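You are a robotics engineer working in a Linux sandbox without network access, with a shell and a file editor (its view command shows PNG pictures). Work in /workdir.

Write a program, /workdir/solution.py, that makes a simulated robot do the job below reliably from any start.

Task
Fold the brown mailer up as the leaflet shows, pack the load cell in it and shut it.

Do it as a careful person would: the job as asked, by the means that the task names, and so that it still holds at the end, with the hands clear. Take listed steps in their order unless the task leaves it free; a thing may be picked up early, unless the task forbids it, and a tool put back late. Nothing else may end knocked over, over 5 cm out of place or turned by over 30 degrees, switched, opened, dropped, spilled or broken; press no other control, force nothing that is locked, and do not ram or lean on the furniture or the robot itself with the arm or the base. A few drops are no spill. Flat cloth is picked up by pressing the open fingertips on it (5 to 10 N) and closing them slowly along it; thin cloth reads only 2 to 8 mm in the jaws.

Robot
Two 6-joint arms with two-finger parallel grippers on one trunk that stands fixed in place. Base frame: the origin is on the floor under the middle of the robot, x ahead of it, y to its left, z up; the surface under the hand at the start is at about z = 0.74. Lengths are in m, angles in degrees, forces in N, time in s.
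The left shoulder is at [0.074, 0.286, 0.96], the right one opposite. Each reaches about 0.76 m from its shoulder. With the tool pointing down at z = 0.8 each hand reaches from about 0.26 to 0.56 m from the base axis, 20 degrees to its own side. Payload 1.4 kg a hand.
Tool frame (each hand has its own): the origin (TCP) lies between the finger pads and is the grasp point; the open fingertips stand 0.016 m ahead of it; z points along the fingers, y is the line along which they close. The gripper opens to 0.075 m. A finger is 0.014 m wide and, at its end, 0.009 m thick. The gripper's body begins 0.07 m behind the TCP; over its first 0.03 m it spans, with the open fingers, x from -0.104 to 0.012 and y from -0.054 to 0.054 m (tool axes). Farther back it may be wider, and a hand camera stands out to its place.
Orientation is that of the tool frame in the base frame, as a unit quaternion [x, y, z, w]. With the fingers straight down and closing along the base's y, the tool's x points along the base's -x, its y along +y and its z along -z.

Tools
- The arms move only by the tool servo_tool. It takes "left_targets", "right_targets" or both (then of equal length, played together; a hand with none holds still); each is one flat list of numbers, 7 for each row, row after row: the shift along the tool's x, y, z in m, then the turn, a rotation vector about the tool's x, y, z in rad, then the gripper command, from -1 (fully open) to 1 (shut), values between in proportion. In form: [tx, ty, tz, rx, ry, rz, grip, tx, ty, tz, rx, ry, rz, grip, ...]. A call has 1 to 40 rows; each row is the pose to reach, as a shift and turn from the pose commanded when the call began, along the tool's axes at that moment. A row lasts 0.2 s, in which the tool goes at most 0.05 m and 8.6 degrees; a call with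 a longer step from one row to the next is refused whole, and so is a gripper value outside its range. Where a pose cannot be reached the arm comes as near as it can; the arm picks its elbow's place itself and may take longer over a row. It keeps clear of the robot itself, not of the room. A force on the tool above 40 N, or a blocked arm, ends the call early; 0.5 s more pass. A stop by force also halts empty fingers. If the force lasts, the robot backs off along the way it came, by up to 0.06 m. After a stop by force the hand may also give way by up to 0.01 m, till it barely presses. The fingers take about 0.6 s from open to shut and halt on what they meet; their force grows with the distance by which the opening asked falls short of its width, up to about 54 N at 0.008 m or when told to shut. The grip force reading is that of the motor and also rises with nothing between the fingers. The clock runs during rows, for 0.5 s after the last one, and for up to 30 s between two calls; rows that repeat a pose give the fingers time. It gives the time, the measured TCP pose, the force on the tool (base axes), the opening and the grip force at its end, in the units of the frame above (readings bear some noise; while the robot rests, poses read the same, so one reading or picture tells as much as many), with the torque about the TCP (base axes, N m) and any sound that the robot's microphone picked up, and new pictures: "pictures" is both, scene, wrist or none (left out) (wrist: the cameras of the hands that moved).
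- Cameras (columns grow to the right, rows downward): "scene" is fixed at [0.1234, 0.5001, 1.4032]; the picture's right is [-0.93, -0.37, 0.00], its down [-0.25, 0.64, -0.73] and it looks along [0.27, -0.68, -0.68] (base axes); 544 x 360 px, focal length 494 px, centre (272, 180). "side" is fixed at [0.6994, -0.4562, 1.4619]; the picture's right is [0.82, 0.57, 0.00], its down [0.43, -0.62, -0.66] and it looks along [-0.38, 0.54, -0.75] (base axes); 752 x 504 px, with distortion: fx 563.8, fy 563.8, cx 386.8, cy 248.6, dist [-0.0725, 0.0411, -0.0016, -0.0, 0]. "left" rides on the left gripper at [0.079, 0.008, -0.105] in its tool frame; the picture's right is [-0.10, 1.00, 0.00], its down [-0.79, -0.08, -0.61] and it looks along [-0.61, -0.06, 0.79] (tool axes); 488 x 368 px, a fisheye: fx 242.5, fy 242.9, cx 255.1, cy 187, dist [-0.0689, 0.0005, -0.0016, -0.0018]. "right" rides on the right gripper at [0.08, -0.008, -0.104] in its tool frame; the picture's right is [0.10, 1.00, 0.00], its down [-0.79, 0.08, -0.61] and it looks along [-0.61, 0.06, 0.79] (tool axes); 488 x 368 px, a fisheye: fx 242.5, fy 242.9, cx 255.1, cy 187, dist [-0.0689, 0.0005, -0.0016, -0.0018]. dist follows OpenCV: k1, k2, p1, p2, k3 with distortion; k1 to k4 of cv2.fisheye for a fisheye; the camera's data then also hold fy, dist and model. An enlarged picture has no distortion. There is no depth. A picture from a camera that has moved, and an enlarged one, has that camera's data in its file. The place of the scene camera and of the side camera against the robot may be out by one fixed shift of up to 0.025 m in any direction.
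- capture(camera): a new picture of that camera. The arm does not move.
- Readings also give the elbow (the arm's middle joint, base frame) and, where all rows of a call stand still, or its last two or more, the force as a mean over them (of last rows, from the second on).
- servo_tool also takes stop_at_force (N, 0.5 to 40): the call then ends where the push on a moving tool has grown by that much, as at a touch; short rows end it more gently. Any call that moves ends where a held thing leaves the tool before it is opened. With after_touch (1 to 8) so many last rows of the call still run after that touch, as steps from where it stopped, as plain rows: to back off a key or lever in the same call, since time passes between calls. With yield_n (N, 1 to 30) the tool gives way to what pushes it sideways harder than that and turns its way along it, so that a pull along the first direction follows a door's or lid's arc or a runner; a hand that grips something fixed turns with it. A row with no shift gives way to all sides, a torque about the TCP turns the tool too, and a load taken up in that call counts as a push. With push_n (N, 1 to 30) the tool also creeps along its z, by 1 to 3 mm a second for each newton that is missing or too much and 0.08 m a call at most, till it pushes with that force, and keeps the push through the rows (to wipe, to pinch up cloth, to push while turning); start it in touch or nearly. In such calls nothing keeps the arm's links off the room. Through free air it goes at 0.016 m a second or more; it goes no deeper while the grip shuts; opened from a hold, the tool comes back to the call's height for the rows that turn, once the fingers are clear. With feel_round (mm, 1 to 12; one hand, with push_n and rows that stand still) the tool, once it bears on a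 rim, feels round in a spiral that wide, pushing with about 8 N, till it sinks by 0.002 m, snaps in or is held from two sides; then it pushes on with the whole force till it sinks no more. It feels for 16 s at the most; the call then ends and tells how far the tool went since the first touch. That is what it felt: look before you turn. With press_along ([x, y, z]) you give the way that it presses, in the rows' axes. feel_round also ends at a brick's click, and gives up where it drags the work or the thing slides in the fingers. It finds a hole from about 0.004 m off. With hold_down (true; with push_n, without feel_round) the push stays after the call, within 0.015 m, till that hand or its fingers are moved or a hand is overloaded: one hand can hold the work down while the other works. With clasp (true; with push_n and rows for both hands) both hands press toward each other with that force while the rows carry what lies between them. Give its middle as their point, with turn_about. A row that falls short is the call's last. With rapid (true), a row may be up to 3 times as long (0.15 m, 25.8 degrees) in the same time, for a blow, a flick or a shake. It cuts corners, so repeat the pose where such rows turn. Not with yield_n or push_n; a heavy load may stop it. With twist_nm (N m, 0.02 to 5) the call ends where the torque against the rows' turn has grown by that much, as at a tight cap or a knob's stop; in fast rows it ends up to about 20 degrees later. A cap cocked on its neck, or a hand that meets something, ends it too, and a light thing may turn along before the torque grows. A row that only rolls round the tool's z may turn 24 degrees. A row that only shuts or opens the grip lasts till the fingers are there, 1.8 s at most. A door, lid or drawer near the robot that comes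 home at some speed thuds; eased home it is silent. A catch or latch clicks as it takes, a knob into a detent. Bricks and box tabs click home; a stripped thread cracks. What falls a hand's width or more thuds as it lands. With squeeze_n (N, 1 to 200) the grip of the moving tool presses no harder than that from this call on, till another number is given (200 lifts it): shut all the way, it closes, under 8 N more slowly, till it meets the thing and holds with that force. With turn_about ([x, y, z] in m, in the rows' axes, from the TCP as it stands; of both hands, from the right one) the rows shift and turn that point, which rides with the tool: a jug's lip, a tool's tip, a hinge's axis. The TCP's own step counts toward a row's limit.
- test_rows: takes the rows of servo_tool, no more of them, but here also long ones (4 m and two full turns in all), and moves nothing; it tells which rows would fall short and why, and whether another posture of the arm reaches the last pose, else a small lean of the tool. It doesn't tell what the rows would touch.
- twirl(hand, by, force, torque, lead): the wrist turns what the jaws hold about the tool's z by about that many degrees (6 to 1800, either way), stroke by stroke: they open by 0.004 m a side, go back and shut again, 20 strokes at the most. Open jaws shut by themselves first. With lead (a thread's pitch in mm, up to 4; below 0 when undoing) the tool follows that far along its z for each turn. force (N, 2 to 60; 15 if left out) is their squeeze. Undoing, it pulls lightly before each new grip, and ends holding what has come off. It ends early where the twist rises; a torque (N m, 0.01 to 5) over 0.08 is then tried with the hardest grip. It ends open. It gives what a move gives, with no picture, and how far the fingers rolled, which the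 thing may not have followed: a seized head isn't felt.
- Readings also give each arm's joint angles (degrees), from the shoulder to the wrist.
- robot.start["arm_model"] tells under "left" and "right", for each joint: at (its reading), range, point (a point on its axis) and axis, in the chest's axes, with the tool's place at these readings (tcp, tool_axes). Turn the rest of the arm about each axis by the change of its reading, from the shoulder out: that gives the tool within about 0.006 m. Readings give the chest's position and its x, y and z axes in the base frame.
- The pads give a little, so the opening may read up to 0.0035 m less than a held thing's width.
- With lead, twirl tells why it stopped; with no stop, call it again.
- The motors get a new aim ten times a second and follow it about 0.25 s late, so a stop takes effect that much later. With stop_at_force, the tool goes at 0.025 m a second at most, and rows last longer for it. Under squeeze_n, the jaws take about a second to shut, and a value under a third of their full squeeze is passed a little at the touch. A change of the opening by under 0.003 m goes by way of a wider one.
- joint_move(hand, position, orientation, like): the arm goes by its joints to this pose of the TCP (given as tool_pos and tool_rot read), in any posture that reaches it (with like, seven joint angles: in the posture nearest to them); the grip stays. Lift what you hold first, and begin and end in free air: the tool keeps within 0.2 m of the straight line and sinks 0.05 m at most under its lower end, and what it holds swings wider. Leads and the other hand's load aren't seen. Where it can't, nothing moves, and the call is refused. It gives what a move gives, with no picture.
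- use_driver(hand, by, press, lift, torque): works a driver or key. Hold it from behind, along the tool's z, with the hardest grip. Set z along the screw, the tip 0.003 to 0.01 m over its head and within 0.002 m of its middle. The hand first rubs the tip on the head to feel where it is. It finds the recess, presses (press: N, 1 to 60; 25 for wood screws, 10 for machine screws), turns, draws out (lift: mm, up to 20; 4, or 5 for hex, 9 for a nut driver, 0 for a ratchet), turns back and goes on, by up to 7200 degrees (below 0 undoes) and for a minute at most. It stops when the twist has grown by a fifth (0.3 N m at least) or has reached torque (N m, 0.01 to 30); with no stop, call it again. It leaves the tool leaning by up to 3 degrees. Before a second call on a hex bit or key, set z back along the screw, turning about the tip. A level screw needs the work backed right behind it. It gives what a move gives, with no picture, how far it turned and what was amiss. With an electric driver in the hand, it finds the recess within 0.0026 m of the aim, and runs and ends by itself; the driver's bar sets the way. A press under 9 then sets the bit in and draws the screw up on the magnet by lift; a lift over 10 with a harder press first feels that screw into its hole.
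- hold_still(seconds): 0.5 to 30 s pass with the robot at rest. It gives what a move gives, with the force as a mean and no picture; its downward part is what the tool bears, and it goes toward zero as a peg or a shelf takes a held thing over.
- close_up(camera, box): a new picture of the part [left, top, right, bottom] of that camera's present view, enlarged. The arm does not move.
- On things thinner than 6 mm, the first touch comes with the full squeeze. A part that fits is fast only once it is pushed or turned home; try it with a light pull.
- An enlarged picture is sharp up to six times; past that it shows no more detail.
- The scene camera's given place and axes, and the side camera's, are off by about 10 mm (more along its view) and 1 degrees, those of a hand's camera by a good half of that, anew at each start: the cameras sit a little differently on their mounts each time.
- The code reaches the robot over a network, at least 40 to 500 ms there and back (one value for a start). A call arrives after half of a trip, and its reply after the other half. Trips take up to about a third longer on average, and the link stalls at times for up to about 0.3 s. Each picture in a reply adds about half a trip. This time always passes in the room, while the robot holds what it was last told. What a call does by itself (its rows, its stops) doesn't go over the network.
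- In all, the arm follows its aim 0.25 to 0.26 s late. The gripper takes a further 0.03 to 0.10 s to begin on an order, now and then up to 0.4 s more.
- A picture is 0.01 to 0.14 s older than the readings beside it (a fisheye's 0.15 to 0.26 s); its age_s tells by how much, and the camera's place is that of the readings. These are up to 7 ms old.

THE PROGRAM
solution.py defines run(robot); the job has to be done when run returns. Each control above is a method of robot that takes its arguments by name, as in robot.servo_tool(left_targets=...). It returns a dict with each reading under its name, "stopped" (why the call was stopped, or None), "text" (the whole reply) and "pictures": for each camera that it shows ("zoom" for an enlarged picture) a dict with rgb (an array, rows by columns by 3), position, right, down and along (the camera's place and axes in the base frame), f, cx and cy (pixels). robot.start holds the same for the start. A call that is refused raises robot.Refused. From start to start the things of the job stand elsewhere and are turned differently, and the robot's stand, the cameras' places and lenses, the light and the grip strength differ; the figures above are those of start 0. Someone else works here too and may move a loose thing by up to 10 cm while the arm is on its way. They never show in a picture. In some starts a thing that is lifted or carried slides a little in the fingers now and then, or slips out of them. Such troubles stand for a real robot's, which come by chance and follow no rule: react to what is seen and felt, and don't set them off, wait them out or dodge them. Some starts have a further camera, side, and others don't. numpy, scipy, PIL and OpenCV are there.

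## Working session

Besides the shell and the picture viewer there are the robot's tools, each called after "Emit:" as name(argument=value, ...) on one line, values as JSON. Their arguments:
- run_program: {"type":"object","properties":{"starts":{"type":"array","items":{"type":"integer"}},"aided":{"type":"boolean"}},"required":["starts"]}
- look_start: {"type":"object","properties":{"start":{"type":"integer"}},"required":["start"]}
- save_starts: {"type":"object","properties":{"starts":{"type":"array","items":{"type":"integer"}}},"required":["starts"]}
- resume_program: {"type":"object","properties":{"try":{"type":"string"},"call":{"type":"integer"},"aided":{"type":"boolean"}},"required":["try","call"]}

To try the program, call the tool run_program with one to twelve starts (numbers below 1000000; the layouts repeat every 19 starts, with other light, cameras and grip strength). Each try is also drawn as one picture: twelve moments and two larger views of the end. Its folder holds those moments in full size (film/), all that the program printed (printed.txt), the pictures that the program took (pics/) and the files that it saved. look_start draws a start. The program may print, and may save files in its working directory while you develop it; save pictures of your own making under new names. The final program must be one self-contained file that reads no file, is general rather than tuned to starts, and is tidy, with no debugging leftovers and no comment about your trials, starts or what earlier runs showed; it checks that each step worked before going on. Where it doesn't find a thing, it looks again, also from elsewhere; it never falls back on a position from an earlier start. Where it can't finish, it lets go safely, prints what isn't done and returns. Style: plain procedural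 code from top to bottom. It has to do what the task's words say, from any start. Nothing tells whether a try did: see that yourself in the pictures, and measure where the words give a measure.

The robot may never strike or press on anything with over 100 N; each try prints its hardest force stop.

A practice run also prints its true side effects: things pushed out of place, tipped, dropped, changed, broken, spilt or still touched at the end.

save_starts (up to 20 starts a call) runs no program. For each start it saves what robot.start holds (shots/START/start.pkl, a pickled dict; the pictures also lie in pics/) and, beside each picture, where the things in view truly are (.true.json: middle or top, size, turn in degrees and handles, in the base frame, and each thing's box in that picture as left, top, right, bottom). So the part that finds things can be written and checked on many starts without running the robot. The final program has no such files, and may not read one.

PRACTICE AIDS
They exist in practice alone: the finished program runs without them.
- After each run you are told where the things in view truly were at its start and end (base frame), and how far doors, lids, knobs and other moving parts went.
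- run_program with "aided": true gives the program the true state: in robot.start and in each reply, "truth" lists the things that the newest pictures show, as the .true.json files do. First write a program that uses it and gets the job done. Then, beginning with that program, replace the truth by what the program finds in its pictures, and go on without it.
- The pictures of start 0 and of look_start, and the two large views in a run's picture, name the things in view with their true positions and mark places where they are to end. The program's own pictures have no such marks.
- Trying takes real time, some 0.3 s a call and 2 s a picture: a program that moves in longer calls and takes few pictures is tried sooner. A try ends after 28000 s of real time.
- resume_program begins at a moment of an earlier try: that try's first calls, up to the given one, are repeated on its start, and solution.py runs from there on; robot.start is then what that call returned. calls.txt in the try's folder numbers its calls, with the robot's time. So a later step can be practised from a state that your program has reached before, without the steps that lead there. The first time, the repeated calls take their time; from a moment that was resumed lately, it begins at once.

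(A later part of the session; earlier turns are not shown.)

```bash
cd /workdir/dev; cat base.py kin.py vis.py
```

```text
import numpy as np, pickle, cv2
from scipy.spatial.transform import Rotation as Rot
HANDS=('left','right')
S={}
LOG=[]
def rv(v): return Rot.from_rotvec(v).as_matrix()
def rz(d): return rv([0,0,np.radians(d)])
def rx(d): return rv([np.radians(d),0,0])
def ry(d): return rv([0,np.radians(d),0])
R0=np.diag([-1.,1,-1])
def pose(p,R):
    T=np.eye(4);T[:3,:3]=R;T[:3,3]=p;return T
def reading(h,r=None):
    r=r or S['last']
    return pose(r[h+'_tool_pos'],Rot.from_quat(r[h+'_tool_rot']).as_matrix())
import copy,base64,time,traceback
from scipy.optimize import least_squares
np.set_printoptions(suppress=True,linewidth=200,precision=1)
STATE=None
TXT=open('out.txt','a') if __name__!='__main__' else None
def say(*a):
    print(*a,file=TXT,flush=True)
def run(robot):
    global ROBOT
    ROBOT=robot
    if STATE: S.update(pickle.loads(base64.b64decode(STATE)))
    else:
        S['last']=robot.start
        S['cmd']={h:reading(h) for h in HANDS}
        S['grip']={h:float(np.clip(1-2*robot.start[h+'_opening']/0.075,-1,1)) for h in HANDS}
        S['truth']={};S['n']=-1;S['dq']={h:np.zeros(6) for h in HANDS}
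        note(robot.start)
    try: main()
    except Exception:
        say('\n'.join(l for l in traceback.format_exc().split('\n') if 'File' in l or 'Error' in l))
    finally:
        mark('end');pickle.dump(LOG,open('log.pkl','wb'));pickle.dump(MARKS,open('marks.pkl','wb'))
MARKS={}
def mark(name):
    MARKS[name]=copy.deepcopy(S);say('== mark',name,'call',S['n'],'t',S['last']['clock'])
def note(r):
    S['n']+=1
    if 'left_tool_pos' in r: S['last']={k:v for k,v in r.items() if k!='pictures'}
    for t in r.get('truth',[]) or []: S['truth'][t['name']]=t
    LOG.append((S['n'],r,{h:S['cmd'][h].copy() for h in HANDS},copy.deepcopy(S.get('belief'))))
    return r
def between(A,B,u):
    w=Rot.from_matrix(A[:3,:3].T@B[:3,:3]).as_rotvec()
    return pose(A[:3,3]+(B[:3,3]-A[:3,3])*u,A[:3,:3]@rv(w*u))
def nrows(A,B,step,turn):
    d=np.linalg.norm(A[:3,3]-B[:3,3]);a=np.degrees(Rot.from_matrix(A[:3,:3].T@B[:3,:3]).magnitude())
    return max(1,int(np.ceil(max(d/step,a/turn)-1e-9)))
def play(paths,pictures='none',**kw):
    """paths: hand -> list of (T,grip)"""
    n=max(len(p) for p in paths.values())
    paths={h:p+[p[-1]]*(n-len(p)) for h,p in paths.items()}
    args={};m=min(n,40)
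    for h,p in paths.items():
        C=np.linalg.inv(S['cmd'][h]);rows=[]
        for T,g in p[:m]:
            D=C@T;rows+=[*D[:3,3],*Rot.from_matrix(D[:3,:3]).as_rotvec(),g]
        args[h+'_targets']=[float(x) for x in rows]
    r=ROBOT.servo_tool(pictures=pictures if m==n else 'none',**args,**kw)
    if r['stopped']: say('STOP',r['stopped']);m=int(r['stopped'].split('row ')[1].split()[0]) if 'row ' in r['stopped'] else m
    for h,p in paths.items(): S['cmd'][h]=p[m-1][0].copy();S['grip'][h]=p[m-1][1]
    for k in r:
        if not k.startswith(('left','right','chest','stopped','text','clock','truth','pictures')) or 'reach' in k: say('!!',k,r[k])
    rest={h:p[m:] for h,p in paths.items()}
    if r['stopped']:
        aims={h:(S['cmd'][h],S['grip'][h]) for h in HANDS}
        S['cmd']={h:reading(h,r) for h in HANDS};note(r)
        if 'stop_at_force' in kw: return r
        if 'left the tool' not in r['stopped']: raise RuntimeError('stopped')
        back={h:path(h,[aims[h]]) for h in HANDS};k=max(len(p) for p in back.values())
        return play({h:back[h]+[aims[h]]*(k-len(back[h]))+rest.get(h,[]) for h in HANDS},pictures,**kw)
    note(r)
    if any('reach' in k for k in r): raise RuntimeError('short')
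    return play(rest,pictures,**kw) if m<n else r
def path(h,pts,step=0.03,turn=7,hold=0):
    A=S['cmd'][h];g0=S['grip'][h];out=[]
    for B in pts:
        g=g0
        if isinstance(B,tuple): B,g=B
        n=nrows(A,B,step,turn)
        out+=[(between(A,B,(i+1)/n),g0+(g-g0)*(i+1)/n) for i in range(n)]
        A=B;g0=g
    return out+[out[-1]]*hold
def go(h,*pts,step=0.03,turn=7,hold=0,**kw):
    return play({h:path(h,pts,step,turn,hold)},**kw)
def go2(L,R,step=0.03,turn=7,hold=0,**kw):
    return play({'left':path('left',L,step,turn,hold),'right':path('right',R,step,turn,hold)},**kw)
def zoom(c,box):
    return note(ROBOT.close_up(camera=c,box=[int(b) for b in box]))['pictures']['zoom']
def capture(c):
    return note(ROBOT.capture(camera=c))['pictures'][c]
def mailer():
    t=S['truth']['brown mailer'];return pose([*t['centre'][:2],0.74],rz(t['yaw']))
def angles():
    return ' '.join(''.join(w[0] for w in n.split()[2:])+'=%.0f'%t['now'] for n,t in sorted(S['truth'].items()) if 'now' in t and abs(t['now'])>0.5)
def show(h,tag=''):
    D=reading(h);C=S['cmd'][h]
    say(tag,h,'t',S['last']['clock'],'read',np.round(D[:3,3]*1000,1),'err',np.round((D[:3,3]-C[:3,3])*1000,1),'rot',np.round(np.degrees(Rot.from_matrix(D[:3,:3]@C[:3,:3].T).as_rotvec()),1),'F',S['last'][h+'_wrist_force'])

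# ---- arm kinematics
SIGN={'left':1,'right':-1}
LIMITS=np.array([[-148,173],[-88,118],[2,175],[-88,88],[2,178],[-118,118]],float)
def fk(h,q):
    sg=SIGN[h];q=np.radians(q)
    R=rv([0,0,-sg*q[0]]);p=np.array([0.06,sg*0.3,0.96])+R@[0.02,0,0]
    for a,link in zip(q[1:4],([0,0,0.264],[-0.06,0,0.245],[0,0,0.074])):
        R=R@rv([0,a,0]);p=p+R@link
    R=R@rv([-sg*(q[4]-np.pi/2),0,0])@rv([0,0,-sg*q[5]])
    return pose(p+R@[0.0441,0,0.1663],R)
def ik(h,T):
    sg=SIGN[h];R=T[:3,:3]
    w=T[:3,3]-R@[0.0441,0,0.1663]-[0.06,sg*0.3,0.96]
    a=np.arctan2(w[1],w[0]);L=rv([0,0,-a])@R
    pitch=np.arctan2(L[0,2],L[2,2])%(2*np.pi);roll=-np.arcsin(L[1,2])
    K=rv([-roll,0,0])@rv([0,-pitch,0])@L
    r=np.hypot(w[0],w[1])-0.02-0.074*np.sin(pitch);z=w[2]-0.074*np.cos(pitch)
    fore=np.hypot(0.06,0.245);bend=np.arctan2(0.06,0.245)
    c=(r*r+z*z-0.264**2-fore**2)/(2*0.264*fore)
    e=np.arccos(np.clip(c,-1,1))
    q2=np.arctan2(r,z)-np.arctan2(fore*np.sin(e),0.264+fore*np.cos(e));q3=e+bend
    q=np.degrees([-sg*a,q2,q3,pitch-q2-q3,np.pi/2-sg*roll,-sg*np.arctan2(K[1,0],K[0,0])])
    margin=min(np.min(q-LIMITS[:,0]),np.min(LIMITS[:,1]-q),(0.985-c)*200)
    return q,margin
def joints(h,r): return np.delete(r[h+'_joint angles'],2)

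# ---- the mailer's panels (mm, laid flat): parent, hinge point, hinge axis, outline
def mirror(p): return [(-x,y) for x,y in p[::-1]]
def both(p): return p+mirror(p)
PANELS={'base':(None,None,None,both([(73.2,-44),(73.2,44)])),
 'front':('base',(0,-44),(-1,0),[(70.2,-92.4),(70.2,-44),(-70.2,-44),(-70.2,-92.4),(-10.9,-92.4),(-9.4,-86.9),(-5.4,-83),(0,-81.5),(5.4,-83),(9.4,-86.9),(10.9,-92.4)]),
 'back':('base',(0,44),(1,0),both([(70.2,44),(70.2,93.2)])),
 'lid':('back',(0,93.2),(1,0),both([(62.3,93.2),(62.3,177.6)])),
 'flap':('lid',(0,177.6),(1,0),both([(57.2,177.6),(57.2,199),(55.6,207),(51,213.8),(44.3,218.4),(36.2,220)]))}
for _n,_p,_x,_o in (('outer','base',73.2,[(73.2,-44),(79,-45.4),(122.3,-45.4),(122.3,45.4),(79,45.4),(73.2,44)]),
    ('top','outer',122.3,[(122.3,-41.2),(129.2,-41.2),(129.2,41.2),(122.3,41.2)]),
    ('inner','top',129.2,[(129.2,-41.2),(175.7,-38.4),(175.7,-10),(178.7,-8),(178.7,8),(175.7,10),(175.7,38.4),(129.2,41.2)]),
    ('fear','front',70.2,[(70.2,-90.2),(84.5,-89.5),(109.6,-75),(109.6,-50.5),(106,-47),(70.2,-47)]),
    ('bear','back',70.2,[(70.2,47),(106,47),(109.6,50.5),(109.6,75.5),(84.5,90),(70.2,90.8)]),
    ('wing','lid',62.3,[(62.3,95.8),(69,97),(76,101),(83,107),(89.5,113.5),(96,122),(101.8,131.5),(101.8,157),(62.3,170.5)])):
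    for _s,_t in ((1,'R'),(-1,'L')):
        PANELS[_n+_t]=(_p+_t if _p in('outer','top') else _p,(_s*_x,0),(0,-_s),_o if _s>0 else mirror(_o))
HALF=0.0014
def frames(ang):
    F={}
    for n,(par,pt,ax,_) in PANELS.items():
        if par is None: F[n]=pose([0,0,HALF],np.eye(3));continue
        R=rv(np.array([*ax,0.])*np.radians(ang.get(n,0)));p=np.array([*pt,0])/1000
        F[n]=F[par]@pose(p-R@p,R)
    return F
def apply(T,X): return np.asarray(X)@T[:3,:3].T+T[:3,3]
def cam_pose(p):
    U,_,V=np.linalg.svd(np.stack([p['right'],p['down'],p['along']],1))
    return pose(p['position'],U@V)
def project(p,X):
    """Pixels of points given in the camera's frame."""
    r=np.hypot(X[...,0],X[...,1])+1e-12
    if p.get('model')=='fisheye':
        t=np.arctan2(r,X[...,2]);k=p['dist']
        xy=X[...,:2]*(t*(1+t**2*(k[0]+t**2*(k[1]+t**2*(k[2]+t**2*k[3]))))/r)[...,None]
    else:
        xy=X[...,:2]/np.maximum(X[...,2:],1e-4)
        if 'dist' in p:
            k=p['dist'];s=np.minimum((xy**2).sum(-1),1.5);x,y=xy[...,0],xy[...,1]
            xy=xy*(1+s*(k[0]+s*(k[1]+s*k[4])))[...,None]+np.stack([2*k[2]*x*y+k[3]*(s+2*x*x),k[2]*(s+2*y*y)+2*k[3]*x*y],-1)
    return xy*[p['f'],p.get('fy',p['f'])]+[p['cx']-0.5,p['cy']-0.5]
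def sample(im,q):
    s=q.shape[:-1];q=q.reshape(-1,q.shape[-2],2).astype(np.float32)
    return cv2.remap(im,q[...,0],q[...,1],cv2.INTER_LINEAR).reshape(*s,*im.shape[2:])
```

```bash
cd /workdir/dev; for f in fit cal mov geo key e3; do echo "#### $f"; cat $f.py; done
```

```text
#### fit

NAMES=list(PANELS)
def rim_points():
    pts,dirs,own=[],[],[]
    for i,n in enumerate(NAMES):
        o=np.array(PANELS[n][3],float)
        if np.sum(o[:,0]*np.roll(o[:,1],-1)-o[:,1]*np.roll(o[:,0],-1))<0: o=o[::-1]
        for a,b in zip(o,np.roll(o,-1,0)):
            L=np.linalg.norm(b-a);k=max(1,int(L/4))
            for u in (np.arange(k)+.5)/k:
                pts.append([*(a+u*(b-a))/1000,0]);dirs.append([*(b-a)/L,0]);own.append(i)
    return np.array(pts),np.array(dirs),np.array(own)
RIM,ALONG,OWNER=rim_points()
OUT=np.cross(ALONG,[0,0,1])
MASKS=np.zeros((len(NAMES),800,800),np.uint8)
for _i,_n in enumerate(NAMES): cv2.fillPoly(MASKS[_i],[np.round((np.array(PANELS[_n][3])+[200,150])*2*8).astype(np.int32)],1,shift=3)
def stack(ang):
    F=frames(ang);return np.array([F[n] for n in NAMES])
def hits(F,eye,X):
    """For rays from eye through X: the ray parameter (1 at X) at which each panel is met, inf if it is not."""
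    Fi=np.linalg.inv(F);e=Fi[:,:3,:3]@eye+Fi[:,:3,3]
    d=np.einsum('pij,nj->pni',Fi[:,:3,:3],X-eye)
    best=np.full(d.shape[:2],np.inf)
    for z in (-HALF,HALF):
        t=(z-e[:,2:3])/np.where(np.abs(d[...,2])<1e-9,1e-9,d[...,2])
        uv=np.clip(np.round(((e[:,None,:2]+t[...,None]*d[...,:2])*1000+[200,150])*2),0,799).astype(int)
        inside=MASKS[np.arange(len(F))[:,None],uv[...,1],uv[...,0]]>0
        best=np.minimum(best,np.where(inside&(t>0),t,np.inf))
    return best
def features(p):
    im=cv2.GaussianBlur(p['rgb'].astype(np.float32),(0,0),0.7)
    r,g,b=im[...,0],im[...,1],im[...,2]
    warm=np.log((r+4)/(g+4))
    card=(warm>0.15)&(warm<0.45)&(g>b+3)&(r>40)
    k=np.exp(-np.median(warm[card])) if card.sum()>50 else 0.78
    return np.dstack([g-k*r,warm,np.log(im.mean(-1)+5)])
def silhouette(p,Tcm,F):
    eye=np.linalg.inv(Tcm)[:3,3];R=F[OWNER,:3,:3]
    rot=lambda V:np.einsum('nij,nj->ni',R,V)
    X=rot(RIM)+F[OWNER,:3,3];t=rot(ALONG);up=R[:,:,2];o=rot(OUT)
    w=np.cross(t,X-eye);w/=np.linalg.norm(w,axis=1)[:,None]
    w*=np.sign((w*o).sum(1))[:,None]
    side=np.sign((w*up).sum(1))
    X=X+up*(side*HALF)[:,None]
    free=~np.isfinite(hits(F,eye,X+w*0.002)).any(0)&~np.isfinite(hits(F,eye,X+w*0.005)).any(0)
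    q=project(p,apply(Tcm,X));tq=project(p,apply(Tcm,X+t*0.001))-q
    n=np.stack([tq[:,1],-tq[:,0]],1);n/=np.linalg.norm(n,axis=1)[:,None]+1e-9
    n*=np.sign((n*(project(p,apply(Tcm,X+w*0.001))-q)).sum(1))[:,None]
    H,W=p['rgb'].shape[:2]
    ok=free&(q[:,0]>4)&(q[:,0]<W-5)&(q[:,1]>4)&(q[:,1]<H-5)&(apply(Tcm,X)[:,2]>0.01)
    local=RIM+np.outer(side*HALF,[0,0,1])
    return np.nonzero(ok)[0],local[ok],q[ok],n[ok]
def find_edges(feat,q,n,reach):
    s=np.arange(-reach-3,reach+3.01,0.5)
    P=sample(feat,q[:,None]+s[None,:,None]*n[:,None])
    g=P[...,0];d=g[:,8:-4]-g[:,4:-8];s=s[6:-6]
    ok=(P[:,:-12,1]>0.10)&(P[:,12:,1]<0.08)&(g[:,12:]>8)
    sc=np.where(ok,d,0)*np.exp(-0.5*(s/reach)**2)
    j=np.clip(sc.argmax(1),1,len(s)-2);i=np.arange(len(q))
    a,b,c=d[i,j-1],d[i,j],d[i,j+1]
    off=s[j]+0.25*np.clip((c-a)/np.maximum(2*b-a-c,1e-6),-2,2)
    return off,sc[i,j]>3
def twist(v): return pose(v[:3],rv(v[3:6]))
def fit_view(p,Tcm,ang={},reaches=(22,16,10,6,4,3,3)):
    feat=features(p);F=stack(ang)
    for reach in reaches:
        idx,local,q,n=silhouette(p,Tcm,F)
        off,ok=find_edges(feat,q,n,reach)
        X=(np.einsum('nij,nj->ni',F[OWNER[idx],:3,:3],local)+F[OWNER[idx],:3,3])[ok];q,n,off=q[ok],n[ok],off[ok]
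        J=np.stack([((project(p,apply(Tcm@twist(np.eye(6)[k]*1e-5),X))-q)*n).sum(1)/1e-5 for k in range(6)],1)
        v=np.zeros(6)
        for _ in range(5):
            w=1/(1+((off-J@v)/(reach*0.2))**2)
            v=np.linalg.solve((J.T*w)@J+np.diag([1e4]*3+[1e2]*3),(J.T*w)@off)
        Tcm=Tcm@twist(v)
    return Tcm,ok.sum(),len(ok),np.median(np.abs(off-J@v)),(idx[ok],off-J@v)
def draw(p,Tcm,ang={},k=2):
    im=cv2.resize((255*(p['rgb'][...,::-1]/255.)**.75).astype(np.uint8),None,fx=k,fy=k,interpolation=cv2.INTER_CUBIC);F=stack(ang)
    X=np.einsum('nij,nj->ni',F[OWNER,:3,:3],RIM)+F[OWNER,:3,3]
    vis=hits(F,np.linalg.inv(Tcm)[:3,3],X).min(0)>0.95
    for u in (project(p,apply(Tcm,X[vis]))+.5)*k*16: cv2.circle(im,tuple(np.clip(u,-1e6,1e6).astype(int).tolist()),20,(0,0,255),-1,cv2.LINE_AA,4)
    return im
#### cal

TIP=np.array([0.005,0.0385,0.016])
def find_tip(gray,guess):
    K=4;x0,y0=np.round(guess).astype(int)-[30,32]
    w=cv2.resize(gray[y0:y0+80,x0:x0+60],None,fx=K,fy=K,interpolation=cv2.INTER_CUBIC)
    dark=np.percentile(w[-10*K:],15);light=np.percentile(w[:25*K],40)
    n,lab,st,_=cv2.connectedComponentsWithStats((w<dark+0.5*(light-dark)).astype(np.uint8))
    v,u=np.nonzero(lab==1+np.argmax(st[1:,4]));top=v<v.min()+1.5*K
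    return np.array([u[top].mean()+.5,v.min()+.5])/K-.5+[x0,y0]
def calibrate(views,M0):
    """views: (hand, tool reading, picture, mailer in camera frame)"""
    X0={};tips={};lens={}
    for h in HANDS:
        mine=[v for v in views if v[0]==h]
        X0[h]=np.linalg.inv(mine[-1][1])@cam_pose(mine[-1][2]);lens[h]={k:v for k,v in mine[-1][2].items() if k!='rgb'}
        gray=np.median([v[2]['rgb'].mean(-1) for v in mine],0).astype(np.float32)
        tips[h]=np.array([find_tip(gray,project(lens[h],apply(np.linalg.inv(X0[h]),TIP*[1,s,1]))) for s in(-1,1)])
    Q=[ik(v[0],v[1])[0] for v in views]
    def unpack(P):
        return M0@pose([P[0],P[1],0],rv([0,0,P[2]])),{h:np.degrees(P[3+12*i:9+12*i]) for i,h in enumerate(HANDS)},{h:X0[h]@twist(P[9+12*i:15+12*i]) for i,h in enumerate(HANDS)}
    prior=np.array([.03,.03,.1]+2*([.035]*6+[.006,.006,.009]+[.01]*3))
    def res(P):
        M,dq,X=unpack(P);out=[]
        for q,(h,_,_,Tcm) in zip(Q,views):
            G=fk(h,q+dq[h]);E=G@X[h]@Tcm@np.linalg.inv(M);tip=apply(G,[0,0,.016])
            out+=[*(apply(E,tip)-tip)*1000,*np.degrees(Rot.from_matrix(E[:3,:3]).as_rotvec())*4]
        for h in HANDS: out+=list(3*(project(lens[h],apply(np.linalg.inv(X[h]),[TIP*[1,-1,1],TIP]))-tips[h]).ravel())
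        return np.r_[out,0.7*P/prior]
    s=least_squares(res,np.zeros(27),loss='soft_l1',f_scale=1.5,x_scale=prior)
    M,S['dq'],S['X']=unpack(s.x);S['lens']=lens
    say('cal',s.x[:3]*[1000,1000,57.3],S['dq'],s.x[9:15]*([1000]*3+[57.3]*3),s.x[21:27]*([1000]*3+[57.3]*3))
    say(s.fun[:6*len(views)].reshape(-1,6).std(0),np.abs(s.fun[:6*len(views)]).max(),s.fun[6*len(views):6*len(views)+8]/3)
    return M
def true_pose(h,r=None): return fk(h,ik(h,reading(h,r))[0]+S['dq'][h])
#### mov

def to_cmd(h,T):
    q,m=ik(h,T);q=q-S['dq'][h];C=fk(h,q)
    if ik(h,C)[1]<1 or m<-5: raise RuntimeError(f'out of reach {h} {q} {T[:3,3]}')
    return C
def mm(*p): return np.array(p,float)/1000
def at(p,R,pt=(0,0,16)):
    """Tool pose (world) that puts the tool point pt (mm) at p (mm, mailer frame), R in the mailer frame."""
    return S['M']@pose(mm(*p)-R@mm(*pt),R)
def mv(h,*pts,**kw):
    return go(h,*[(to_cmd(h,p[0]),p[1]) if isinstance(p,tuple) else to_cmd(h,p) for p in pts],**kw)
def where(h,pt=(0,0,16)): return apply(np.linalg.inv(S['M'])@true_pose(h),mm(*pt))*1000
def aim(h,pt=(0,0,16)): return apply(np.linalg.inv(S['M'])@fk(h,ik(h,S['cmd'][h])[0]+S['dq'][h]),mm(*pt))*1000
def rep(h,tag='',pt=(0,0,16)):
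    t=S['truth']['brown mailer']
    say(tag,h,'t',S['last']['clock'],'aim',aim(h,pt),'at',where(h,pt),'F',S['M'][:3,:3].T@np.array(S['last'].get(h+'_mean force',S['last'][h+'_wrist_force'])),'|',angles(),t['centre'],t['yaw'],t['tilt'])
def snap(c='scene',r=0.16,p=(0,0,30)):
    P=ROBOT.start['pictures'].get(c) if c not in S.setdefault('cams',{}) else S['cams'][c]
    if P is None: P=capture(c)
    S['cams'][c]={k:v for k,v in P.items() if k!='rgb'}
    X=apply(np.linalg.inv(cam_pose(P))@S['M'],mm(*p));q=project(P,X);w=P['f']*r/X[2]
    W,H=(544,360) if c=='scene' else (752,504)
    return zoom(c,[max(0,q[0]-w),max(0,q[1]-w*.66),min(W,q[0]+w),min(H,q[1]+w*.66)])
STIFF=np.array([80,80,80,10,10,10.])
def jac(h,q,pt=(0,0,0)):
    T=fk(h,q);J=[]
    for k in range(6):
        B=fk(h,q+np.eye(6)[k]*1e-3);J.append(apply(B,mm(*pt))-apply(T,mm(*pt)))
    return np.array(J).T/np.radians(1e-3)
def cmd(h,p,R,pt=(0,0,17.5),F=(0,0,0)):
    """Command that brings tool point pt to p (mailer frame) and makes it push there with F."""
    q,m=ik(h,at(p,R,pt))
    q=q-S['dq'][h]+np.degrees(jac(h,q,pt).T@(S['M'][:3,:3]@F)/STIFF);C=fk(h,q)
    if ik(h,C)[1]<0.5 or m<-5: raise RuntimeError(f'out of reach {h} {q} {p}')
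    return C
def force(h,pt=(0,0,17.5)):
    q=ik(h,reading(h))[0];tau=STIFF*np.radians(ik(h,S['cmd'][h])[0]-q);w=1/np.array([1,1,1,.25,.25,.25])
    return S['M'][:3,:3].T@np.linalg.lstsq(jac(h,q,pt).T*w[:,None],tau*w,rcond=None)[0]
def rep(h,tag='',pt=(0,0,17.5)):
    t=S['truth']['brown mailer']
    say(tag,h[0],'t',S['last']['clock'],'at',where(h,pt),'F',force(h,pt),'|',angles(),'|',t['centre'],t['yaw'],t['tilt'])
#### geo

def ori(cam,lx=0,ly=0):
    """Fingers down with the camera towards azimuth cam, then pointed lx, ly degrees towards +x, +y."""
    return rv(np.radians([ly,-lx,0]))@rz(cam-180)@R0
def hand_boxes(gap):
    g=gap/2;B=[]
    for s in(-1,1):
        for x0,z0,z1,t in((-7,4,17,7.5),(-20,-8,4,8.5),(-34,-20,-8,11),(-52,-32,-20,15),(-78,-44,-32,20),(-104,-64,-44,23)):
            B.append((x0,8,min(s*g,s*(g+t)),max(s*g,s*(g+t)),z0,z1))
    B+=[(-104,12,-54,54,-86,-64),(-98,-14,-29,29,-112,-86),(-73,-15,-29,29,-195,-112),(-15,80,-12,12,-122,-110),(72,104,-22,22,-131,-99)]
    B=np.array(B,float).reshape(-1,3,2)/1000
    return B.mean(2),(B[...,1]-B[...,0])/2
def box_points(c,hf,step=0.012):
    out=[]
    for a,b in zip(c,hf):
        g=np.stack(np.meshgrid(*[np.linspace(-1,1,int(2*x/step)+2) for x in b]),-1).reshape(-1,3)
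        out.append(a+b*g[np.abs(g).max(1)>.99])
    return np.concatenate(out)
def box_dist(P,c,hf):
    d=np.abs(P[:,None]-c)-hf
    return (np.linalg.norm(np.maximum(d,0),axis=2)+np.minimum(d.max(2),0)).min(1)
def arm_balls(h,T):
    q=np.radians(ik(h,T)[0]);sg=SIGN[h]
    R=rv([0,0,-sg*q[0]]);p=np.array([0.06,sg*0.3,0.96])+R@[0.02,0,0];P=[]
    for a,link in zip(q[1:4],([0,0,0.264],[-0.06,0,0.245],[0,0,0.074])):
        R=R@rv([0,a,0]);p=p+R@link;P.append(p)
    return np.array([*np.linspace(P[0],P[1],7),P[2]+R@[-0.065,0,0],P[2]+R@[-0.05,0,-0.045]]),0.042
def gap_of(g): return 37.5*(1-g)
def clear(hands,M,ang={},tips=True):
    """hands: h->(T,grip). Returns least clearances in mm."""
    out={};P={};F=stack(ang)
    for h,(T,g) in hands.items():
        c,hf=hand_boxes(gap_of(g));L=box_points(c,hf,0.008);P[h]=apply(T,L);balls,r=arm_balls(h,T)
        out[h[0]+'reach']=ik(h,T)[1]/1000
        out[h[0]+'deck']=min(box_dist(P[h],np.array([[0,0,.86]]),np.array([[.207,.41,.025]])).min(),box_dist(balls,np.array([[0,0,.86]]),np.array([[.207,.41,.025]])).min()-r)
        body=L[:,2]<-0.008
        out[h[0]+'table']=P[h][body,2].min()-0.74
        Q=apply(np.linalg.inv(M),P[h][body]);best=(1,'')
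        for i,n in enumerate(NAMES):
            l=apply(np.linalg.inv(F[i]),Q);uv=np.clip(np.round((l[:,:2]*1000+[200,150])*2),0,799).astype(int)
            d=np.hypot(DIST[i][uv[:,1],uv[:,0]],l[:,2]).min()-HALF
            best=min(best,(d,n))
        out[h[0]+'_'+best[1]]=best[0]
    if len(hands)==2:
        d=1
        for a,b in(HANDS,HANDS[::-1]):
            T,g=hands[b];c,hf=hand_boxes(gap_of(g));Ti=np.linalg.inv(T);balls,r=arm_balls(a,hands[a][0])
            d=min(d,box_dist(apply(Ti,P[a]),c,hf).min(),box_dist(apply(Ti,balls),c,hf).min()-r,np.linalg.norm(balls[:,None]-arm_balls(b,T)[0],axis=2).min()-2*r)
        out['hands']=d
    return {k:int(round(v*1000)) for k,v in out.items()}
DIST=[cv2.distanceTransform(1-m,cv2.DIST_L2,5)/2000 for m in MASKS]
def low(R):
    c=np.array([(x,y,17.5) for x in(-7,0,7) for y in(-7.5,0,7.5)]);z=(c@R.T)[:,2];return c[z<z.min()+.6].mean(0)
def hold(h,x,y,H,f=14):
    hp=low(H)
    go(h,(cmd(h,(x,y,70),H,hp),1),cmd(h,(x,y,12),H,hp));go(h,cmd(h,(x,y,2),H,hp),cmd(h,(x,y,3),H,hp,(0,0,-f)),step=.005,hold=1);rep(h,'hold',hp)
def seen(h,p,ang={}):
    Tcm=np.linalg.inv(true_pose(h)@S['X'][h])@S['M']
    Tcm,n,N,e,_=fit_view(p,Tcm,ang,reaches=(12,8,5,3,3))
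    return np.linalg.inv(S['X'][h]@Tcm)
def grip_for(w): return 1-w/37.5
def opening(h): return S['last'][h+'_opening']*1000
def tang():
    out={}
    for n,t in S['truth'].items():
        if 'now' in t:
            w=n.split()[2:];s={'left':'L','right':'R'}.get(w[0],'');k=' '.join(w[1:] if s else w)
            out[{'front wall':'front','back wall':'back','lid':'lid','tuck flap':'flap','outer wall':'outer','wall top':'top','inner wall':'inner','front ear':'fear','back ear':'bear','lid wing':'wing'}[k]+s]=t['now']
    return out
def relook(h,r=None):
    r=r or go(h,S['cmd'][h],hold=2,pictures='wrist')
    G=seen(h,r['pictures'][h],tang());S['M']=true_pose(h)@np.linalg.inv(G);return G
#### key

# ---- keyframes in the mailer's frame (mm)
END=np.array([0,0,17.5])
def key(p,R,pt=END,gap=0,F=(0,0,0),ang=None,M=None):
    return dict(p=np.array(p,float),R=R,pt=np.array(pt,float),gap=gap,F=np.array(F,float),ang=ang,M=M)
def corner(R,n,gap=0):
    """The point of the fingertips that leads when the hand moves along n."""
    d=R.T@n;return np.array([7*np.tanh(8*d[0]),(7.5+gap/2)*np.tanh(8*d[1]),17.5])
def lean(cam,az,by):
    """Fingers down, camera towards azimuth cam, then the hand leant over towards azimuth az."""
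    return rv(np.radians(by)*np.array([-np.sin(np.radians(az)),np.cos(np.radians(az)),0]))@rz(cam-180)@R0
def on(panel,u,v,ang,w=-1.4):
    F=frames(ang)[panel];return apply(F,mm(u,v,w))*1000,F[:3,2]
def touch(panel,u,v,ang,R,off=0,f=0,gap=0):
    p,n=on(panel,u,v,ang,-1.4-off);return key(p,R,corner(R,n,gap),gap,f*n,dict(ang))
def shift(k,d,**kw): return {**k,'p':k['p']+d,**kw}
def back_off(k,d,**kw): return shift(k,-d*k['R'][:,2],**{'F':np.zeros(3),**kw})
def pinch(panel,u,v,ang,d,side,gap=0,F=(0,0,0)):
    """Fingers astride a panel, pointing along azimuth d of the flat blank."""
    P=frames(ang)[panel];z=P[:3,:3]@rz(d)[:,0];y=side*P[:3,2]
    return key(apply(P,mm(u,v,0))*1000,np.stack([np.cross(y,z),y,z],1),END,gap,F,dict(ang))
def press(x,y,R,f=14): return key((x,y,2.8),R,corner(R,[0,0,-1]),0,(0,0,-f))
def world(k):
    return (S['M'] if k['M'] is None else k['M'])@pose(mm(*k['p'])-k['R']@mm(*k['pt']),k['R'])
def command(h,k):
    M=S['M'] if k['M'] is None else k['M']
    q,m=ik(h,world(k));q=q-S['dq'][h]+np.degrees(jac(h,q,k['pt']).T@(M[:3,:3]@k['F'])/STIFF);C=fk(h,q)
    if ik(h,C)[1]<0.5 or m<-5: raise RuntimeError(f'out of reach {h} {q} {k["p"]}')
    return C,grip_for(k['gap'])
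def do(h,*keys,**kw): return go(h,*[command(h,k) for k in keys],**kw)
def do2(L,R,**kw): return go2([command('left',k) for k in L],[command('right',k) for k in R],**kw)
def flat(x,y,yaw): return pose([x,y,.74],rz(yaw))
def check(h,keys,other=None,ang={},each=False):
    worst={};o=HANDS[h=='left']
    for i,k in enumerate(keys):
        H={h:(world(k),grip_for(k['gap']))}
        if other: H[o]=(world(other),grip_for(other['gap']))
        c=clear(H,S['M'] if k['M'] is None else k['M'],k['ang'] or ang)
        if each: print(i,c)
        for n,v in c.items():
            m=n[:2] if '_' in n else n
            if v<worst.get(m,(1e9,))[0]: worst[m]=(v,n,i)
    return ' '.join(f'{n}={v}@{i}' for v,n,i in worst.values())
def state(tag='',h=None,pt=END):
    t=S['truth']['brown mailer']
    say(tag,'t',S['last']['clock'],*([h[0],where(h,pt),'F',force(h,pt)] if h else []),'|',' '.join(('%s=%.1f' if S.get('only') else '%s=%.0f')%(k,v) for k,v in tang().items() if abs(v)>2 and (not S.get('only') or k in S['only'])),'|',t['centre'],t['yaw'],t['tilt'])
def peek(tag='',h=None,cam='side',move=True):
    snap(cam,0.2)
    if move: retruth()
    state(tag,h)
#### e3
def resync(h,T):
    r=ROBOT.joint_move(hand=h,position=T[:3,3].tolist(),orientation=Rot.from_matrix(T[:3,:3]).as_quat().tolist())
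    S['cmd'][h]=T.copy();note(r);show(h,'jm')
def main():
    M=mailer();c=M[:3,3];views=[]
    for h in HANDS: resync(h,pose([0.27,SIGN[h]*0.3,1.0],R0))
    for h,sg in (('left',1),('right',-1)):
        az=np.degrees(np.arctan2(c[1]-sg*.3,c[0]-.06))
        for (dx,dy,z,yaw,tilt,roll) in [(0,0,.16,0,-10,0),(-.03,.06,.08,50,-10,0),(.03,-.05,.07,-50,-15,0),(.05,0,.1,0,-30,20),(-.06,0,.07,0,5,-20),(0,-.06,.12,20,-30,0)]:
            T=pose(c+rz(az)@[dx,dy,z],rz(az)@ry(tilt)@rx(roll)@rz(yaw)@R0)
            assert ik(h,T)[1]>1,ik(h,T)
            p=go(h,T,hold=2,pictures='wrist')['pictures'][h]
            say(h,ik(h,reading(h))[0]-ik(h,T)[0])
            Tcm,n,N,e,_=fit_view(p,np.linalg.inv(cam_pose(p))@M);views.append((h,reading(h),p,Tcm))
        go(h,pose([0.27,sg*0.3,0.95],R0))
    S['M']=calibrate(views,M)
    mark('cal')
    for h in HANDS:
        q0=np.array([30,40,80,40,90,0.])
        go(h,fk(h,q0))
        for d in (3,-3,-2.75,-2.5,-2.25,-2,-1.5,-1,0,1,0.5,0,-0.5,-1):
            go(h,fk(h,q0+d),step=.01,turn=2)
            say(h,d,np.round((ik(h,reading(h))[0]-q0-d)*10,1),S['last'][h+'_wrist_force'])
        note(ROBOT.hold_still(seconds=2))
        say(h,d,np.round((ik(h,reading(h))[0]-q0-d)*10,1))
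        go(h,pose([0.27,SIGN[h]*0.3,0.95],R0))
```

```bash
cd /workdir/dev; for f in s1 s2 s3 s4 ; do echo "#### $f"; cat $f.py; done
```

```text
#### s1
def resync(h,T):
    r=ROBOT.joint_move(hand=h,position=T[:3,3].tolist(),orientation=Rot.from_matrix(T[:3,:3]).as_quat().tolist())
    S['cmd'][h]=T.copy();note(r)
def retruth():
    S['M']=gauge()@mailer()
def gauge(): return flat(.4024,.0348,-74.24)@np.linalg.inv(flat(.4,.043,-73))
def slide(h,goal,N=5):
    W=ori(180,10);pt=low(W);p=np.array([0,30,2.8])
    go(h,(cmd(h,(0,30,60),W,pt),1),cmd(h,(0,30,10),W,pt))
    go(h,cmd(h,p,W,pt),cmd(h,p,W,pt,(0,0,-N)),step=.008,hold=1);rep(h,'press',pt)
    to=apply(np.linalg.inv(S['M']),[*goal,.7428])*1000;d=(to-p)/np.linalg.norm(to-p);F=d*.4*N+[0,0,-N]
    go(h,cmd(h,p,W,pt,F),cmd(h,to,W,pt,F),step=.015,hold=1);say(to);rep(h,'slid',pt)
    p=where(h,pt);p[2]=2.8
    go(h,cmd(h,p,W,pt),cmd(h,p+[0,0,60],W,pt),step=.02,hold=2,pictures='wrist');retruth();rep(h,'up',pt)
def spin(h,by,N=12):
    a=np.degrees(np.arctan2(S['M'][1,0],S['M'][0,0]));c=150-a-by/2;p=np.array([0,30,2.8]);pt=(0,0,17.5)
    go(h,(cmd(h,(0,30,60),ori(c)),-1));relook(h);go(h,cmd(h,(0,30,10),ori(c)))
    go(h,cmd(h,p,ori(c)),cmd(h,p,ori(c),pt,(0,0,-N)),step=.008,hold=1);rep(h,'press')
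    go(h,*[cmd(h,p,ori(c+u),pt,(0,0,-N)) for u in np.linspace(0,by,13)],turn=6,hold=2,pictures='wrist');rep(h,('spun',by,N))
    p=where(h,pt);p[2]=2.8
    go(h,cmd(h,p,ori(c+by)),cmd(h,p+[0,0,60],ori(c+by)),step=.02,hold=2,pictures='wrist');retruth();rep(h,'up')
def stroke(h,x,lean,w=62,press=22,y0=-98,sq=20,ws=(50,47,44,41,39)):
    def look(tag,r):
        G=seen(h,r['pictures'][h],tang());o=opening(h)/2
        rep(h,tag,(0,o+3.7,17.5));say('   open %.1f grip %.1f'%(2*o,r[h+'_grip_force']),'seen out',apply(G,mm(0,-o,17.5))*1000,'in',apply(G,mm(0,o+3.7,17.5))*1000)
    W=ori(180,0,3.2);pt=(0,w/2+3.7,17.5);y=y0+w+3.7
    go(h,(cmd(h,(x,y,60),W,pt),grip_for(w)));relook(h)
    mid=(0,w/2-12,17.5);P=np.array([x,y,2.8])+W@(np.array(mid)-pt)
    go(h,cmd(h,P+[0,0,8],W,mid));go(h,cmd(h,P,W,mid),cmd(h,P,W,mid,(0,0,-press)),step=.008,hold=1)
    look('squeeze',go(h,(S['cmd'][h],grip_for(ws[0])),hold=1,squeeze_n=sq,pictures='wrist'))
    tip=where(h,(0,-opening(h)/2,17.5));rows=[]
    for a,o in zip([0,-4,-9,-15,*np.linspace(-22,-lean,4)],list(ws[1:])+[ws[-1]]*9):
        pt=(0,max(o,42)/2+7.5,17.5);P=np.array([tip[0],tip[1]+max(o,42)+7.5,2.8])
        rows.append((cmd(h,P,ori(180,0,a),pt,(0,1,-press*(1+a/200))),grip_for(o)))
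    look('lift',play({h:rows+rows[-1:]},pictures='wrist'))
    W=ori(180,0,-lean);g=grip_for(min(75,opening(h)+12))
    go(h,(cmd(h,P,W,pt,(0,0,-4)),g),(cmd(h,P+[0,-4,10],W,pt),g),step=.04,squeeze_n=200)
    look('up',go(h,cmd(h,P+[0,-4,40],ori(180,0,-lean/2),pt),cmd(h,P+[0,0,70],ori(180,0,0),pt),hold=2,pictures='wrist'))
def stroke2(h,x,th0,lean=40,last=10,press=16):
    t=np.radians(th0);edge=np.array([-44-48.4*np.cos(t)-1.4*np.sin(t),1.4+48.4*np.sin(t)-1.4*np.cos(t)])
    w=74;W=ori(180,0,1);pt=(0,w/2+7.5,17.5);y=edge[0]-6+w+7.5
    go(h,(cmd(h,(x,y,70),W,pt),grip_for(w)));relook(h)
    go(h,cmd(h,(x,y,10),W,pt));go(h,cmd(h,(x,y,2.8),W,pt),cmd(h,(x,y,2.8),W,pt,(0,0,-press)),step=.008)
    rows=[];c=edge[1]-2.8
    for a in np.linspace(0,lean,8):
        u=np.array([-np.cos(np.radians(a)),np.sin(np.radians(a))]);b=np.array([y+44,1.4])+c*np.array([u[1],-u[0]])
        o=-b@u+np.sqrt((b@u)**2-b@b+48.4**2)-7.5-2;pt=(0,o/2+7.5,17.5)
        rows.append((cmd(h,(x,y,2.8),ori(180,0,-a),pt,(0,0,-press)),grip_for(o)))
    play({h:rows+rows[-1:]},pictures='wrist',squeeze_n=20);rep(h,'rolled',pt);say(o,opening(h))
    W=ori(180,0,-lean);g=grip_for(74);P=np.array([x,y,2.8]);pt=(0,44.5,17.5)
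    go(h,(cmd(h,P,W,(0,o/2+7.5,17.5),(0,0,-6)),grip_for(o)),(cmd(h,P,W,pt,(0,0,-4)),g),(cmd(h,P+[0,0,4],W,pt),g),step=.03,squeeze_n=200)
    go(h,cmd(h,P+[0,-4,30],ori(180,0,-lean/2),pt),cmd(h,P+[0,0,70],ori(180,0,0),pt),hold=2,pictures='wrist');rep(h,'up')
def wall_pose(h,x,th,r,F=(0,0,0),sg=-1,lean=None):
    t=np.radians(th);return cmd(h,(x,sg*(44+r*np.cos(t)),1.4+r*np.sin(t)),ori(180,0,sg*((lean or th)-90)),F=F)
#### s2
def crush(h,x,th0,target,lam=40,press=18,dmax=50,wait=0):
    t=np.radians(th0);out=48.4*np.cos(t)+1.4*np.sin(t)
    w=74;d=min(dmax,w-max(out,1.4)-6);y=-44+d+7.5
    W=ori(180,0,1);pt=(0,w/2+7.5,17.5)
    go(h,(cmd(h,(x,y,70),W,pt),grip_for(w)));relook(h)
    go(h,cmd(h,(x,y,10),W,pt));go(h,cmd(h,(x,y,2.8),W,pt),cmd(h,(x,y,2.8),W,pt,(0,0,-press)),step=.008)
    def gap(th,a):
        th,a=np.radians([th,a]);n=np.array([np.sin(th),np.cos(th)])
        return (np.array([d+7.5,1.4])@n+1.4)/np.sin(th-a)-7.5
    rows=[];row=lambda a,o,f=press:(cmd(h,(x,y,2.8),ori(180,0,-a),(0,o/2+7.5,17.5),(0,0,-f)),grip_for(o))
    o1=min(70,gap(max(th0,75),lam))
    for u in np.linspace(0,1,8): rows.append(row(lam*u,w+(min(o1+8,w)-w)*u))
    o2=gap(target,lam)
    for o in np.linspace(o1+4,o2,10): rows.append(row(lam,o))
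    play({h:rows+rows[-1:]*2},pictures='wrist',squeeze_n=25);rep(h,('crush',target,d),(0,o2/2+7.5,17.5));say(o2,opening(h),S['last'][h+'_grip_force'])
    if wait: note(ROBOT.hold_still(seconds=wait))
    play({h:[row(lam,o,8) for o in np.linspace(o2,w,6)]+[row(a,w,4) for a in np.linspace(lam,0,7)]},squeeze_n=200)
    go(h,cmd(h,(x,y,10),W,pt),cmd(h,(x,y,80),W,pt),hold=2,pictures='wrist');rep(h,'   up')
#### s3
def back_keys(x=0):
    R=lean(180,90,62);P=lambda r,a,R=R:key((x,44+r*np.cos(np.radians(a)),r*np.sin(np.radians(a))),R,(0,-7.5,17.5),ang={'back':a})
    up=[P(149,12),P(148,25),P(147,40),P(145,55),P(143,70),P(141,85),P(139,100),P(137,112)]
    down=[P(139,100),P(140,85),P(138,70),P(120,66),P(90,63),P(60,58),P(42,54)]
    R=lean(180,90,50)
    over=[touch('back',x,86,{'back':b},lean(180,90,l),f=f) for b,l,f in ((70,60,2),(85,55,3),(100,50,3.5),(110,45,4),(120,40,4),(128,35,4))]
    return up,down,over
def planar(M): return np.array([M[0,3],M[1,3],np.degrees(np.arctan2(M[1,0],M[0,0]))])
def carry(h,goal,x=22,side=1,d=90,now=None,th=88):
    now=tang()['front'] if now is None else now
    P=lambda a,gap,f=0:pinch('front',x,-66,{'front':a},d,side,gap,(0,0,-f))
    a0=max(now,55);first={**P(now,26),'R':P(max(now+10,46),0)['R']}
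    do(h,back_off(first,55),first,P(a0,26)if 0 else {**first,'R':P(a0,0)['R']})
    do(h,{**first,'R':P(a0,0)['R'],'gap':0},squeeze_n=40)
    ks=[P(a,0,2) for a in np.linspace(a0,th,4)];A=planar(S['M']);D=np.array(goal)-A;D[2]=(D[2]+180)%360-180
    ks+=[{**P(th,0,1),'M':flat(*(A+u*D))} for u in np.linspace(0,1,12)]
    do(h,*ks,step=.02,turn=6,hold=1);S['M']=flat(*goal)
    k=shift(P(th,74),(0,-12,0));do(h,shift(P(th,36),(0,-6,0)),k,step=.004,squeeze_n=200)
    do(h,back_off(k,60))
def park(h): go(h,pose([0.29,SIGN[h]*0.26,0.95],R0))
def back_op():
    R=lean(180,90,50);H=lean(180,-90,40);a=tang()['front']
    p,_=on('front',20,-84,{'front':a},1.4);U=lean(180,-90,15)
    do2([key((0,262,60),R),key((0,262,10),R)],[key(p+[0,0,40],U),key(p+[0,0,6],U)])
    p=np.array([20,-78,4.])
    do('right',key(p,U,corner(U,[0,0,-1]),F=(0,0,-1.5)),step=.01,hold=1);peek('tilt','right',move=False)
    do('left',key((0,192,14),R));peek('under','left',move=False)
    do('right',key(p+[0,0,40],U),step=.01);do('right',key(p+[0,0,60],U),key((0,-22,70),H));peek('let go')
    k=press(0,-22,H,20)
    do('right',shift(k,(0,0,25),F=np.zeros(3)));do('right',shift(k,0,F=np.zeros(3)),k,step=.008,hold=1);peek('hold','right',move=False);mark('backhold')
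    ks=back_keys()
    for part in (ks[:3],ks[3:7],ks[7:]):
        do('left',*part,step=.015,hold=1);peek(part[-1]['ang'],'left',move=False)
    note(ROBOT.hold_still(seconds=10))
    do('left',*[shift(k,0,F=np.zeros(3)) for k in ks[:5:-1]],back_off(ks[6],50))
    do('right',shift(k,0,F=np.zeros(3)),back_off(k,90));peek('back done');mark('back')
#### s4
SIDE={'left':-1,'right':1};TAG={'left':'L','right':'R'}
def other(h): return HANDS[h=='left']
def mirrored(s,az): return az if s>0 else 180-az
def wall_hold(h,a=90,gap=0,f=3,x=35,tilt=45,v=-74):
    s=SIDE[h];return pinch('front',s*x,v,{'front':a},90+s*tilt,-s,gap,(0,0,-f))
def ear_keys(h,wall,ang,to=155):
    s=SIDE[h];name=wall[0]+'ear'+TAG[h];v=-62 if wall=='front' else 60
    R=lean(mirrored(s,-20),mirrored(s,-10 if wall=='front' else -25),48)
    A=lambda a:{**ang,name:a}
    ks=[touch(name,s*99,v+4*(wall=='back'),A(0),R,8 if wall=='front' else 16)]+[touch(name,s*99,v,A(a),R,f=1.5) for a in np.linspace(10,to,9)]
    return ks
def side_R(s,out,front): return rx(front)@ry(s*out)@rz(-90-180)@R0
def side_keys(h,ang,y=-8,front=35):
    s=SIDE[h];t=TAG[h];ks=[]
    for o,tp,i,out in ((15,3,2,55),(35,5,3,55),(55,6,4,50),(75,8,5,45),(90,12,8,40),(90,25,20,30),(90,40,35,20),(90,52,48,10)):
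        A={**ang,'outer'+t:o,'top'+t:tp,'inner'+t:i}
        ks.append(touch('inner'+t,s*158,y,A,side_R(s,out,front*min(1,o/75)),f=1.5))
    return ks
def straddle_keys(h,ang,y=-8,front=35):
    s=SIDE[h];t=TAG[h];ks=[]
    for tp,i,xo,out in ((52,48,84,5),(62,58,80,0),(70,68,76,0),(78,78,74.6,0),(90,90,74.6,0)):
        A={**ang,'outer'+t:90,'top'+t:tp,'inner'+t:i};p,n=on('inner'+t,s*158,y,A)
        R=side_R(s,out,front);gap=xo-s*p[0];k=key(p,R,corner(R,[-s,0,0])*[0,0,1]+[0,-s*np.sign(R[0,1])*gap/2,0],gap,(0,0,0),A);ks.append(k)
    return ks
def free(k,**kw): return {**k,'F':np.zeros(3),**kw}
def see(tag,h=None,pt=END,move=False):
    capture(h or 'scene')
    if move: retruth()
    state(tag,h,pt)
def take_wall(h):
    a=tang()['front'];b=max(a+12,65);k={**wall_hold(h,a,30,0),'R':wall_hold(h,b)['R']}
    do(h,shift(back_off(k,45),(0,0,40)),back_off(k,45),k)
    do(h,{**k,'gap':0},squeeze_n=45)
    do(h,*[wall_hold(h,u) for u in np.linspace(b,90,3)],hold=1);see('held',h,move=True)
def drop_wall(h):
    do(h,wall_hold(h,80),wall_hold(h,62,f=1));k=wall_hold(h,62,40,0)
    do(h,k,squeeze_n=200);do(h,back_off(k,45),shift(back_off(k,70),(0,0,50)));see('dropped',h,move=True)
def fold_ear(h,wall):
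    ks=ear_keys(h,wall,tang());s=SIDE[h]
    do(h,shift(ks[0],(s*60,0,60)),shift(ks[0],(s*30,0,5)),ks[0])
    do(h,*ks[1:],step=.012,hold=6);see(wall+' ear',h,ks[-1]['pt'])
    do(h,*[free(k) for k in ks[-1:3:-2]],shift(free(ks[4]),(s*40,0,40)));see('  rest',h)
def move_held(h,k,goal):
    A=planar(S['M']);D=np.array(goal)-A;D[2]=(D[2]+180)%360-180
    do(h,*[{**k,'M':flat(*(A+u*D))} for u in np.linspace(0,1,10)],step=.02,turn=6,hold=1);S['M']=flat(*goal)
def tilted(s,a):
    p=mm(-s*73.2,0,0);R=ry(-s*a);return S['M']@pose(p-R@p,R)
def roll_keys(h,ang,y=-6,front=30,u=162):
    s=SIDE[h];t=TAG[h];ks=[]
    for o,tp,i,out,gap,f in ((15,3,2,55,0,1),(35,5,3,55,0,1),(55,6,4,50,0,1),(75,8,5,45,0,1),(90,12,8,40,10,2),(90,35,10,40,30,3),(90,60,10,40,45,3),(90,85,10,40,None,3),
            (90,100,12,38,None,4),(90,98,28,30,None,4),(90,95,45,22,None,3),(90,92,62,14,None,3),(90,90,78,6,None,3),(90,90,90,0,None,2)):
        A={**ang,'outer'+t:o,'top'+t:tp,'inner'+t:i};R=side_R(s,out,front*min(1,o/75))
        p,n=on('inner'+t,s*u,y,A);d=R.T@n;side=-s*np.sign(R[0,1]);lead=3.75+3.75*np.tanh(8*d[1]*side)
        if gap is None: gap=(74.6-s*p[0])/np.cos(np.radians(out))-lead
        ks.append(key(p,R,(7*np.tanh(8*d[0]),side*(gap/2+lead),17.5),gap,f*n,A))
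    return ks
def eye_key(h,p,target,up):
    z=np.array(target,float)-p;z/=np.linalg.norm(z);x=np.cross(z,up);x/=np.linalg.norm(x)
    T=pose(mm(*p),np.stack([x,np.cross(z,x),z],1))@np.linalg.inv(S['X'][h])
    return key(T[:3,3]*1000,T[:3,:3],(0,0,0),74)
def zoom_at(h,p,r):
    P=S['lens'][h];X=apply(np.linalg.inv(true_pose(h)@S['X'][h])@S['M'],mm(*p));q=project(P,X);w=max(41,P['f']*r/1000/np.linalg.norm(X))
    return zoom(h,[max(0,q[0]-w),max(0,q[1]-w*.75),min(488,q[0]+w),min(368,q[1]+w*.75)])
def fold_side(h):
    o=other(h);s=SIDE[h];A={**tang(),'front':76};ks=roll_keys(h,A);R=ks[0]['R'];pt=corner(R,[0,0,-1])
    do(h,key((s*215,-8,80),R,pt),key((s*205,-8,4),R,pt))
    H=wall_hold(o,76)
    do(o,H,{**H,'M':tilted(s,11)},hold=1)
    do(h,key((s*166,-8,4),R,pt))
    play({o:path(o,[command(o,H)],.01),h:path(h,[command(h,ks[0])],.01)})
    do(h,*ks[1:4],step=.015,hold=1)
    do(o,wall_hold(o,88),hold=1);see('up',h,move=True)
    do(h,*ks[4:9],step=.008,hold=1);see('over',h);mark('over')
    P=lambda out,gap,z=12,f=0,x=76:key((s*x,-4,z),side_R(s,out,30),(0,s*np.sign(side_R(s,0,30)[0,1])*gap/2,17.5),gap,(0,0,-f))
    do(h,P(28,46,12,2),P(15,42,12,2),P(5,38,12,1),step=.008,turn=4,hold=2);see('down %.1f'%opening(h),h)
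    do(h,P(0,10,12,0,74.6),step=.004,hold=1);see('shut %.1f'%opening(h),h)
    p=where(h);p[0]=s*69.7
    P=lambda out,f=0:key(p,side_R(s,out,30),END,0,(0,0,-f))
    do(h,P(0,4),hold=2,squeeze_n=10)
    do(h,P(-12,4),turn=3,hold=2);see('seated %.1f'%opening(h),h)
    do(h,{**P(-6),'gap':34},squeeze_n=200);do(h,{**back_off(P(0),70),'gap':34},hold=1);see('out',h)
def lid_hold(h,back,lid=0,gap=0,x=45,v=135,tilt=50):
    s=SIDE[h];return pinch('lid',s*x,v,{'back':back,'lid':lid},270-s*tilt,s,gap)
```

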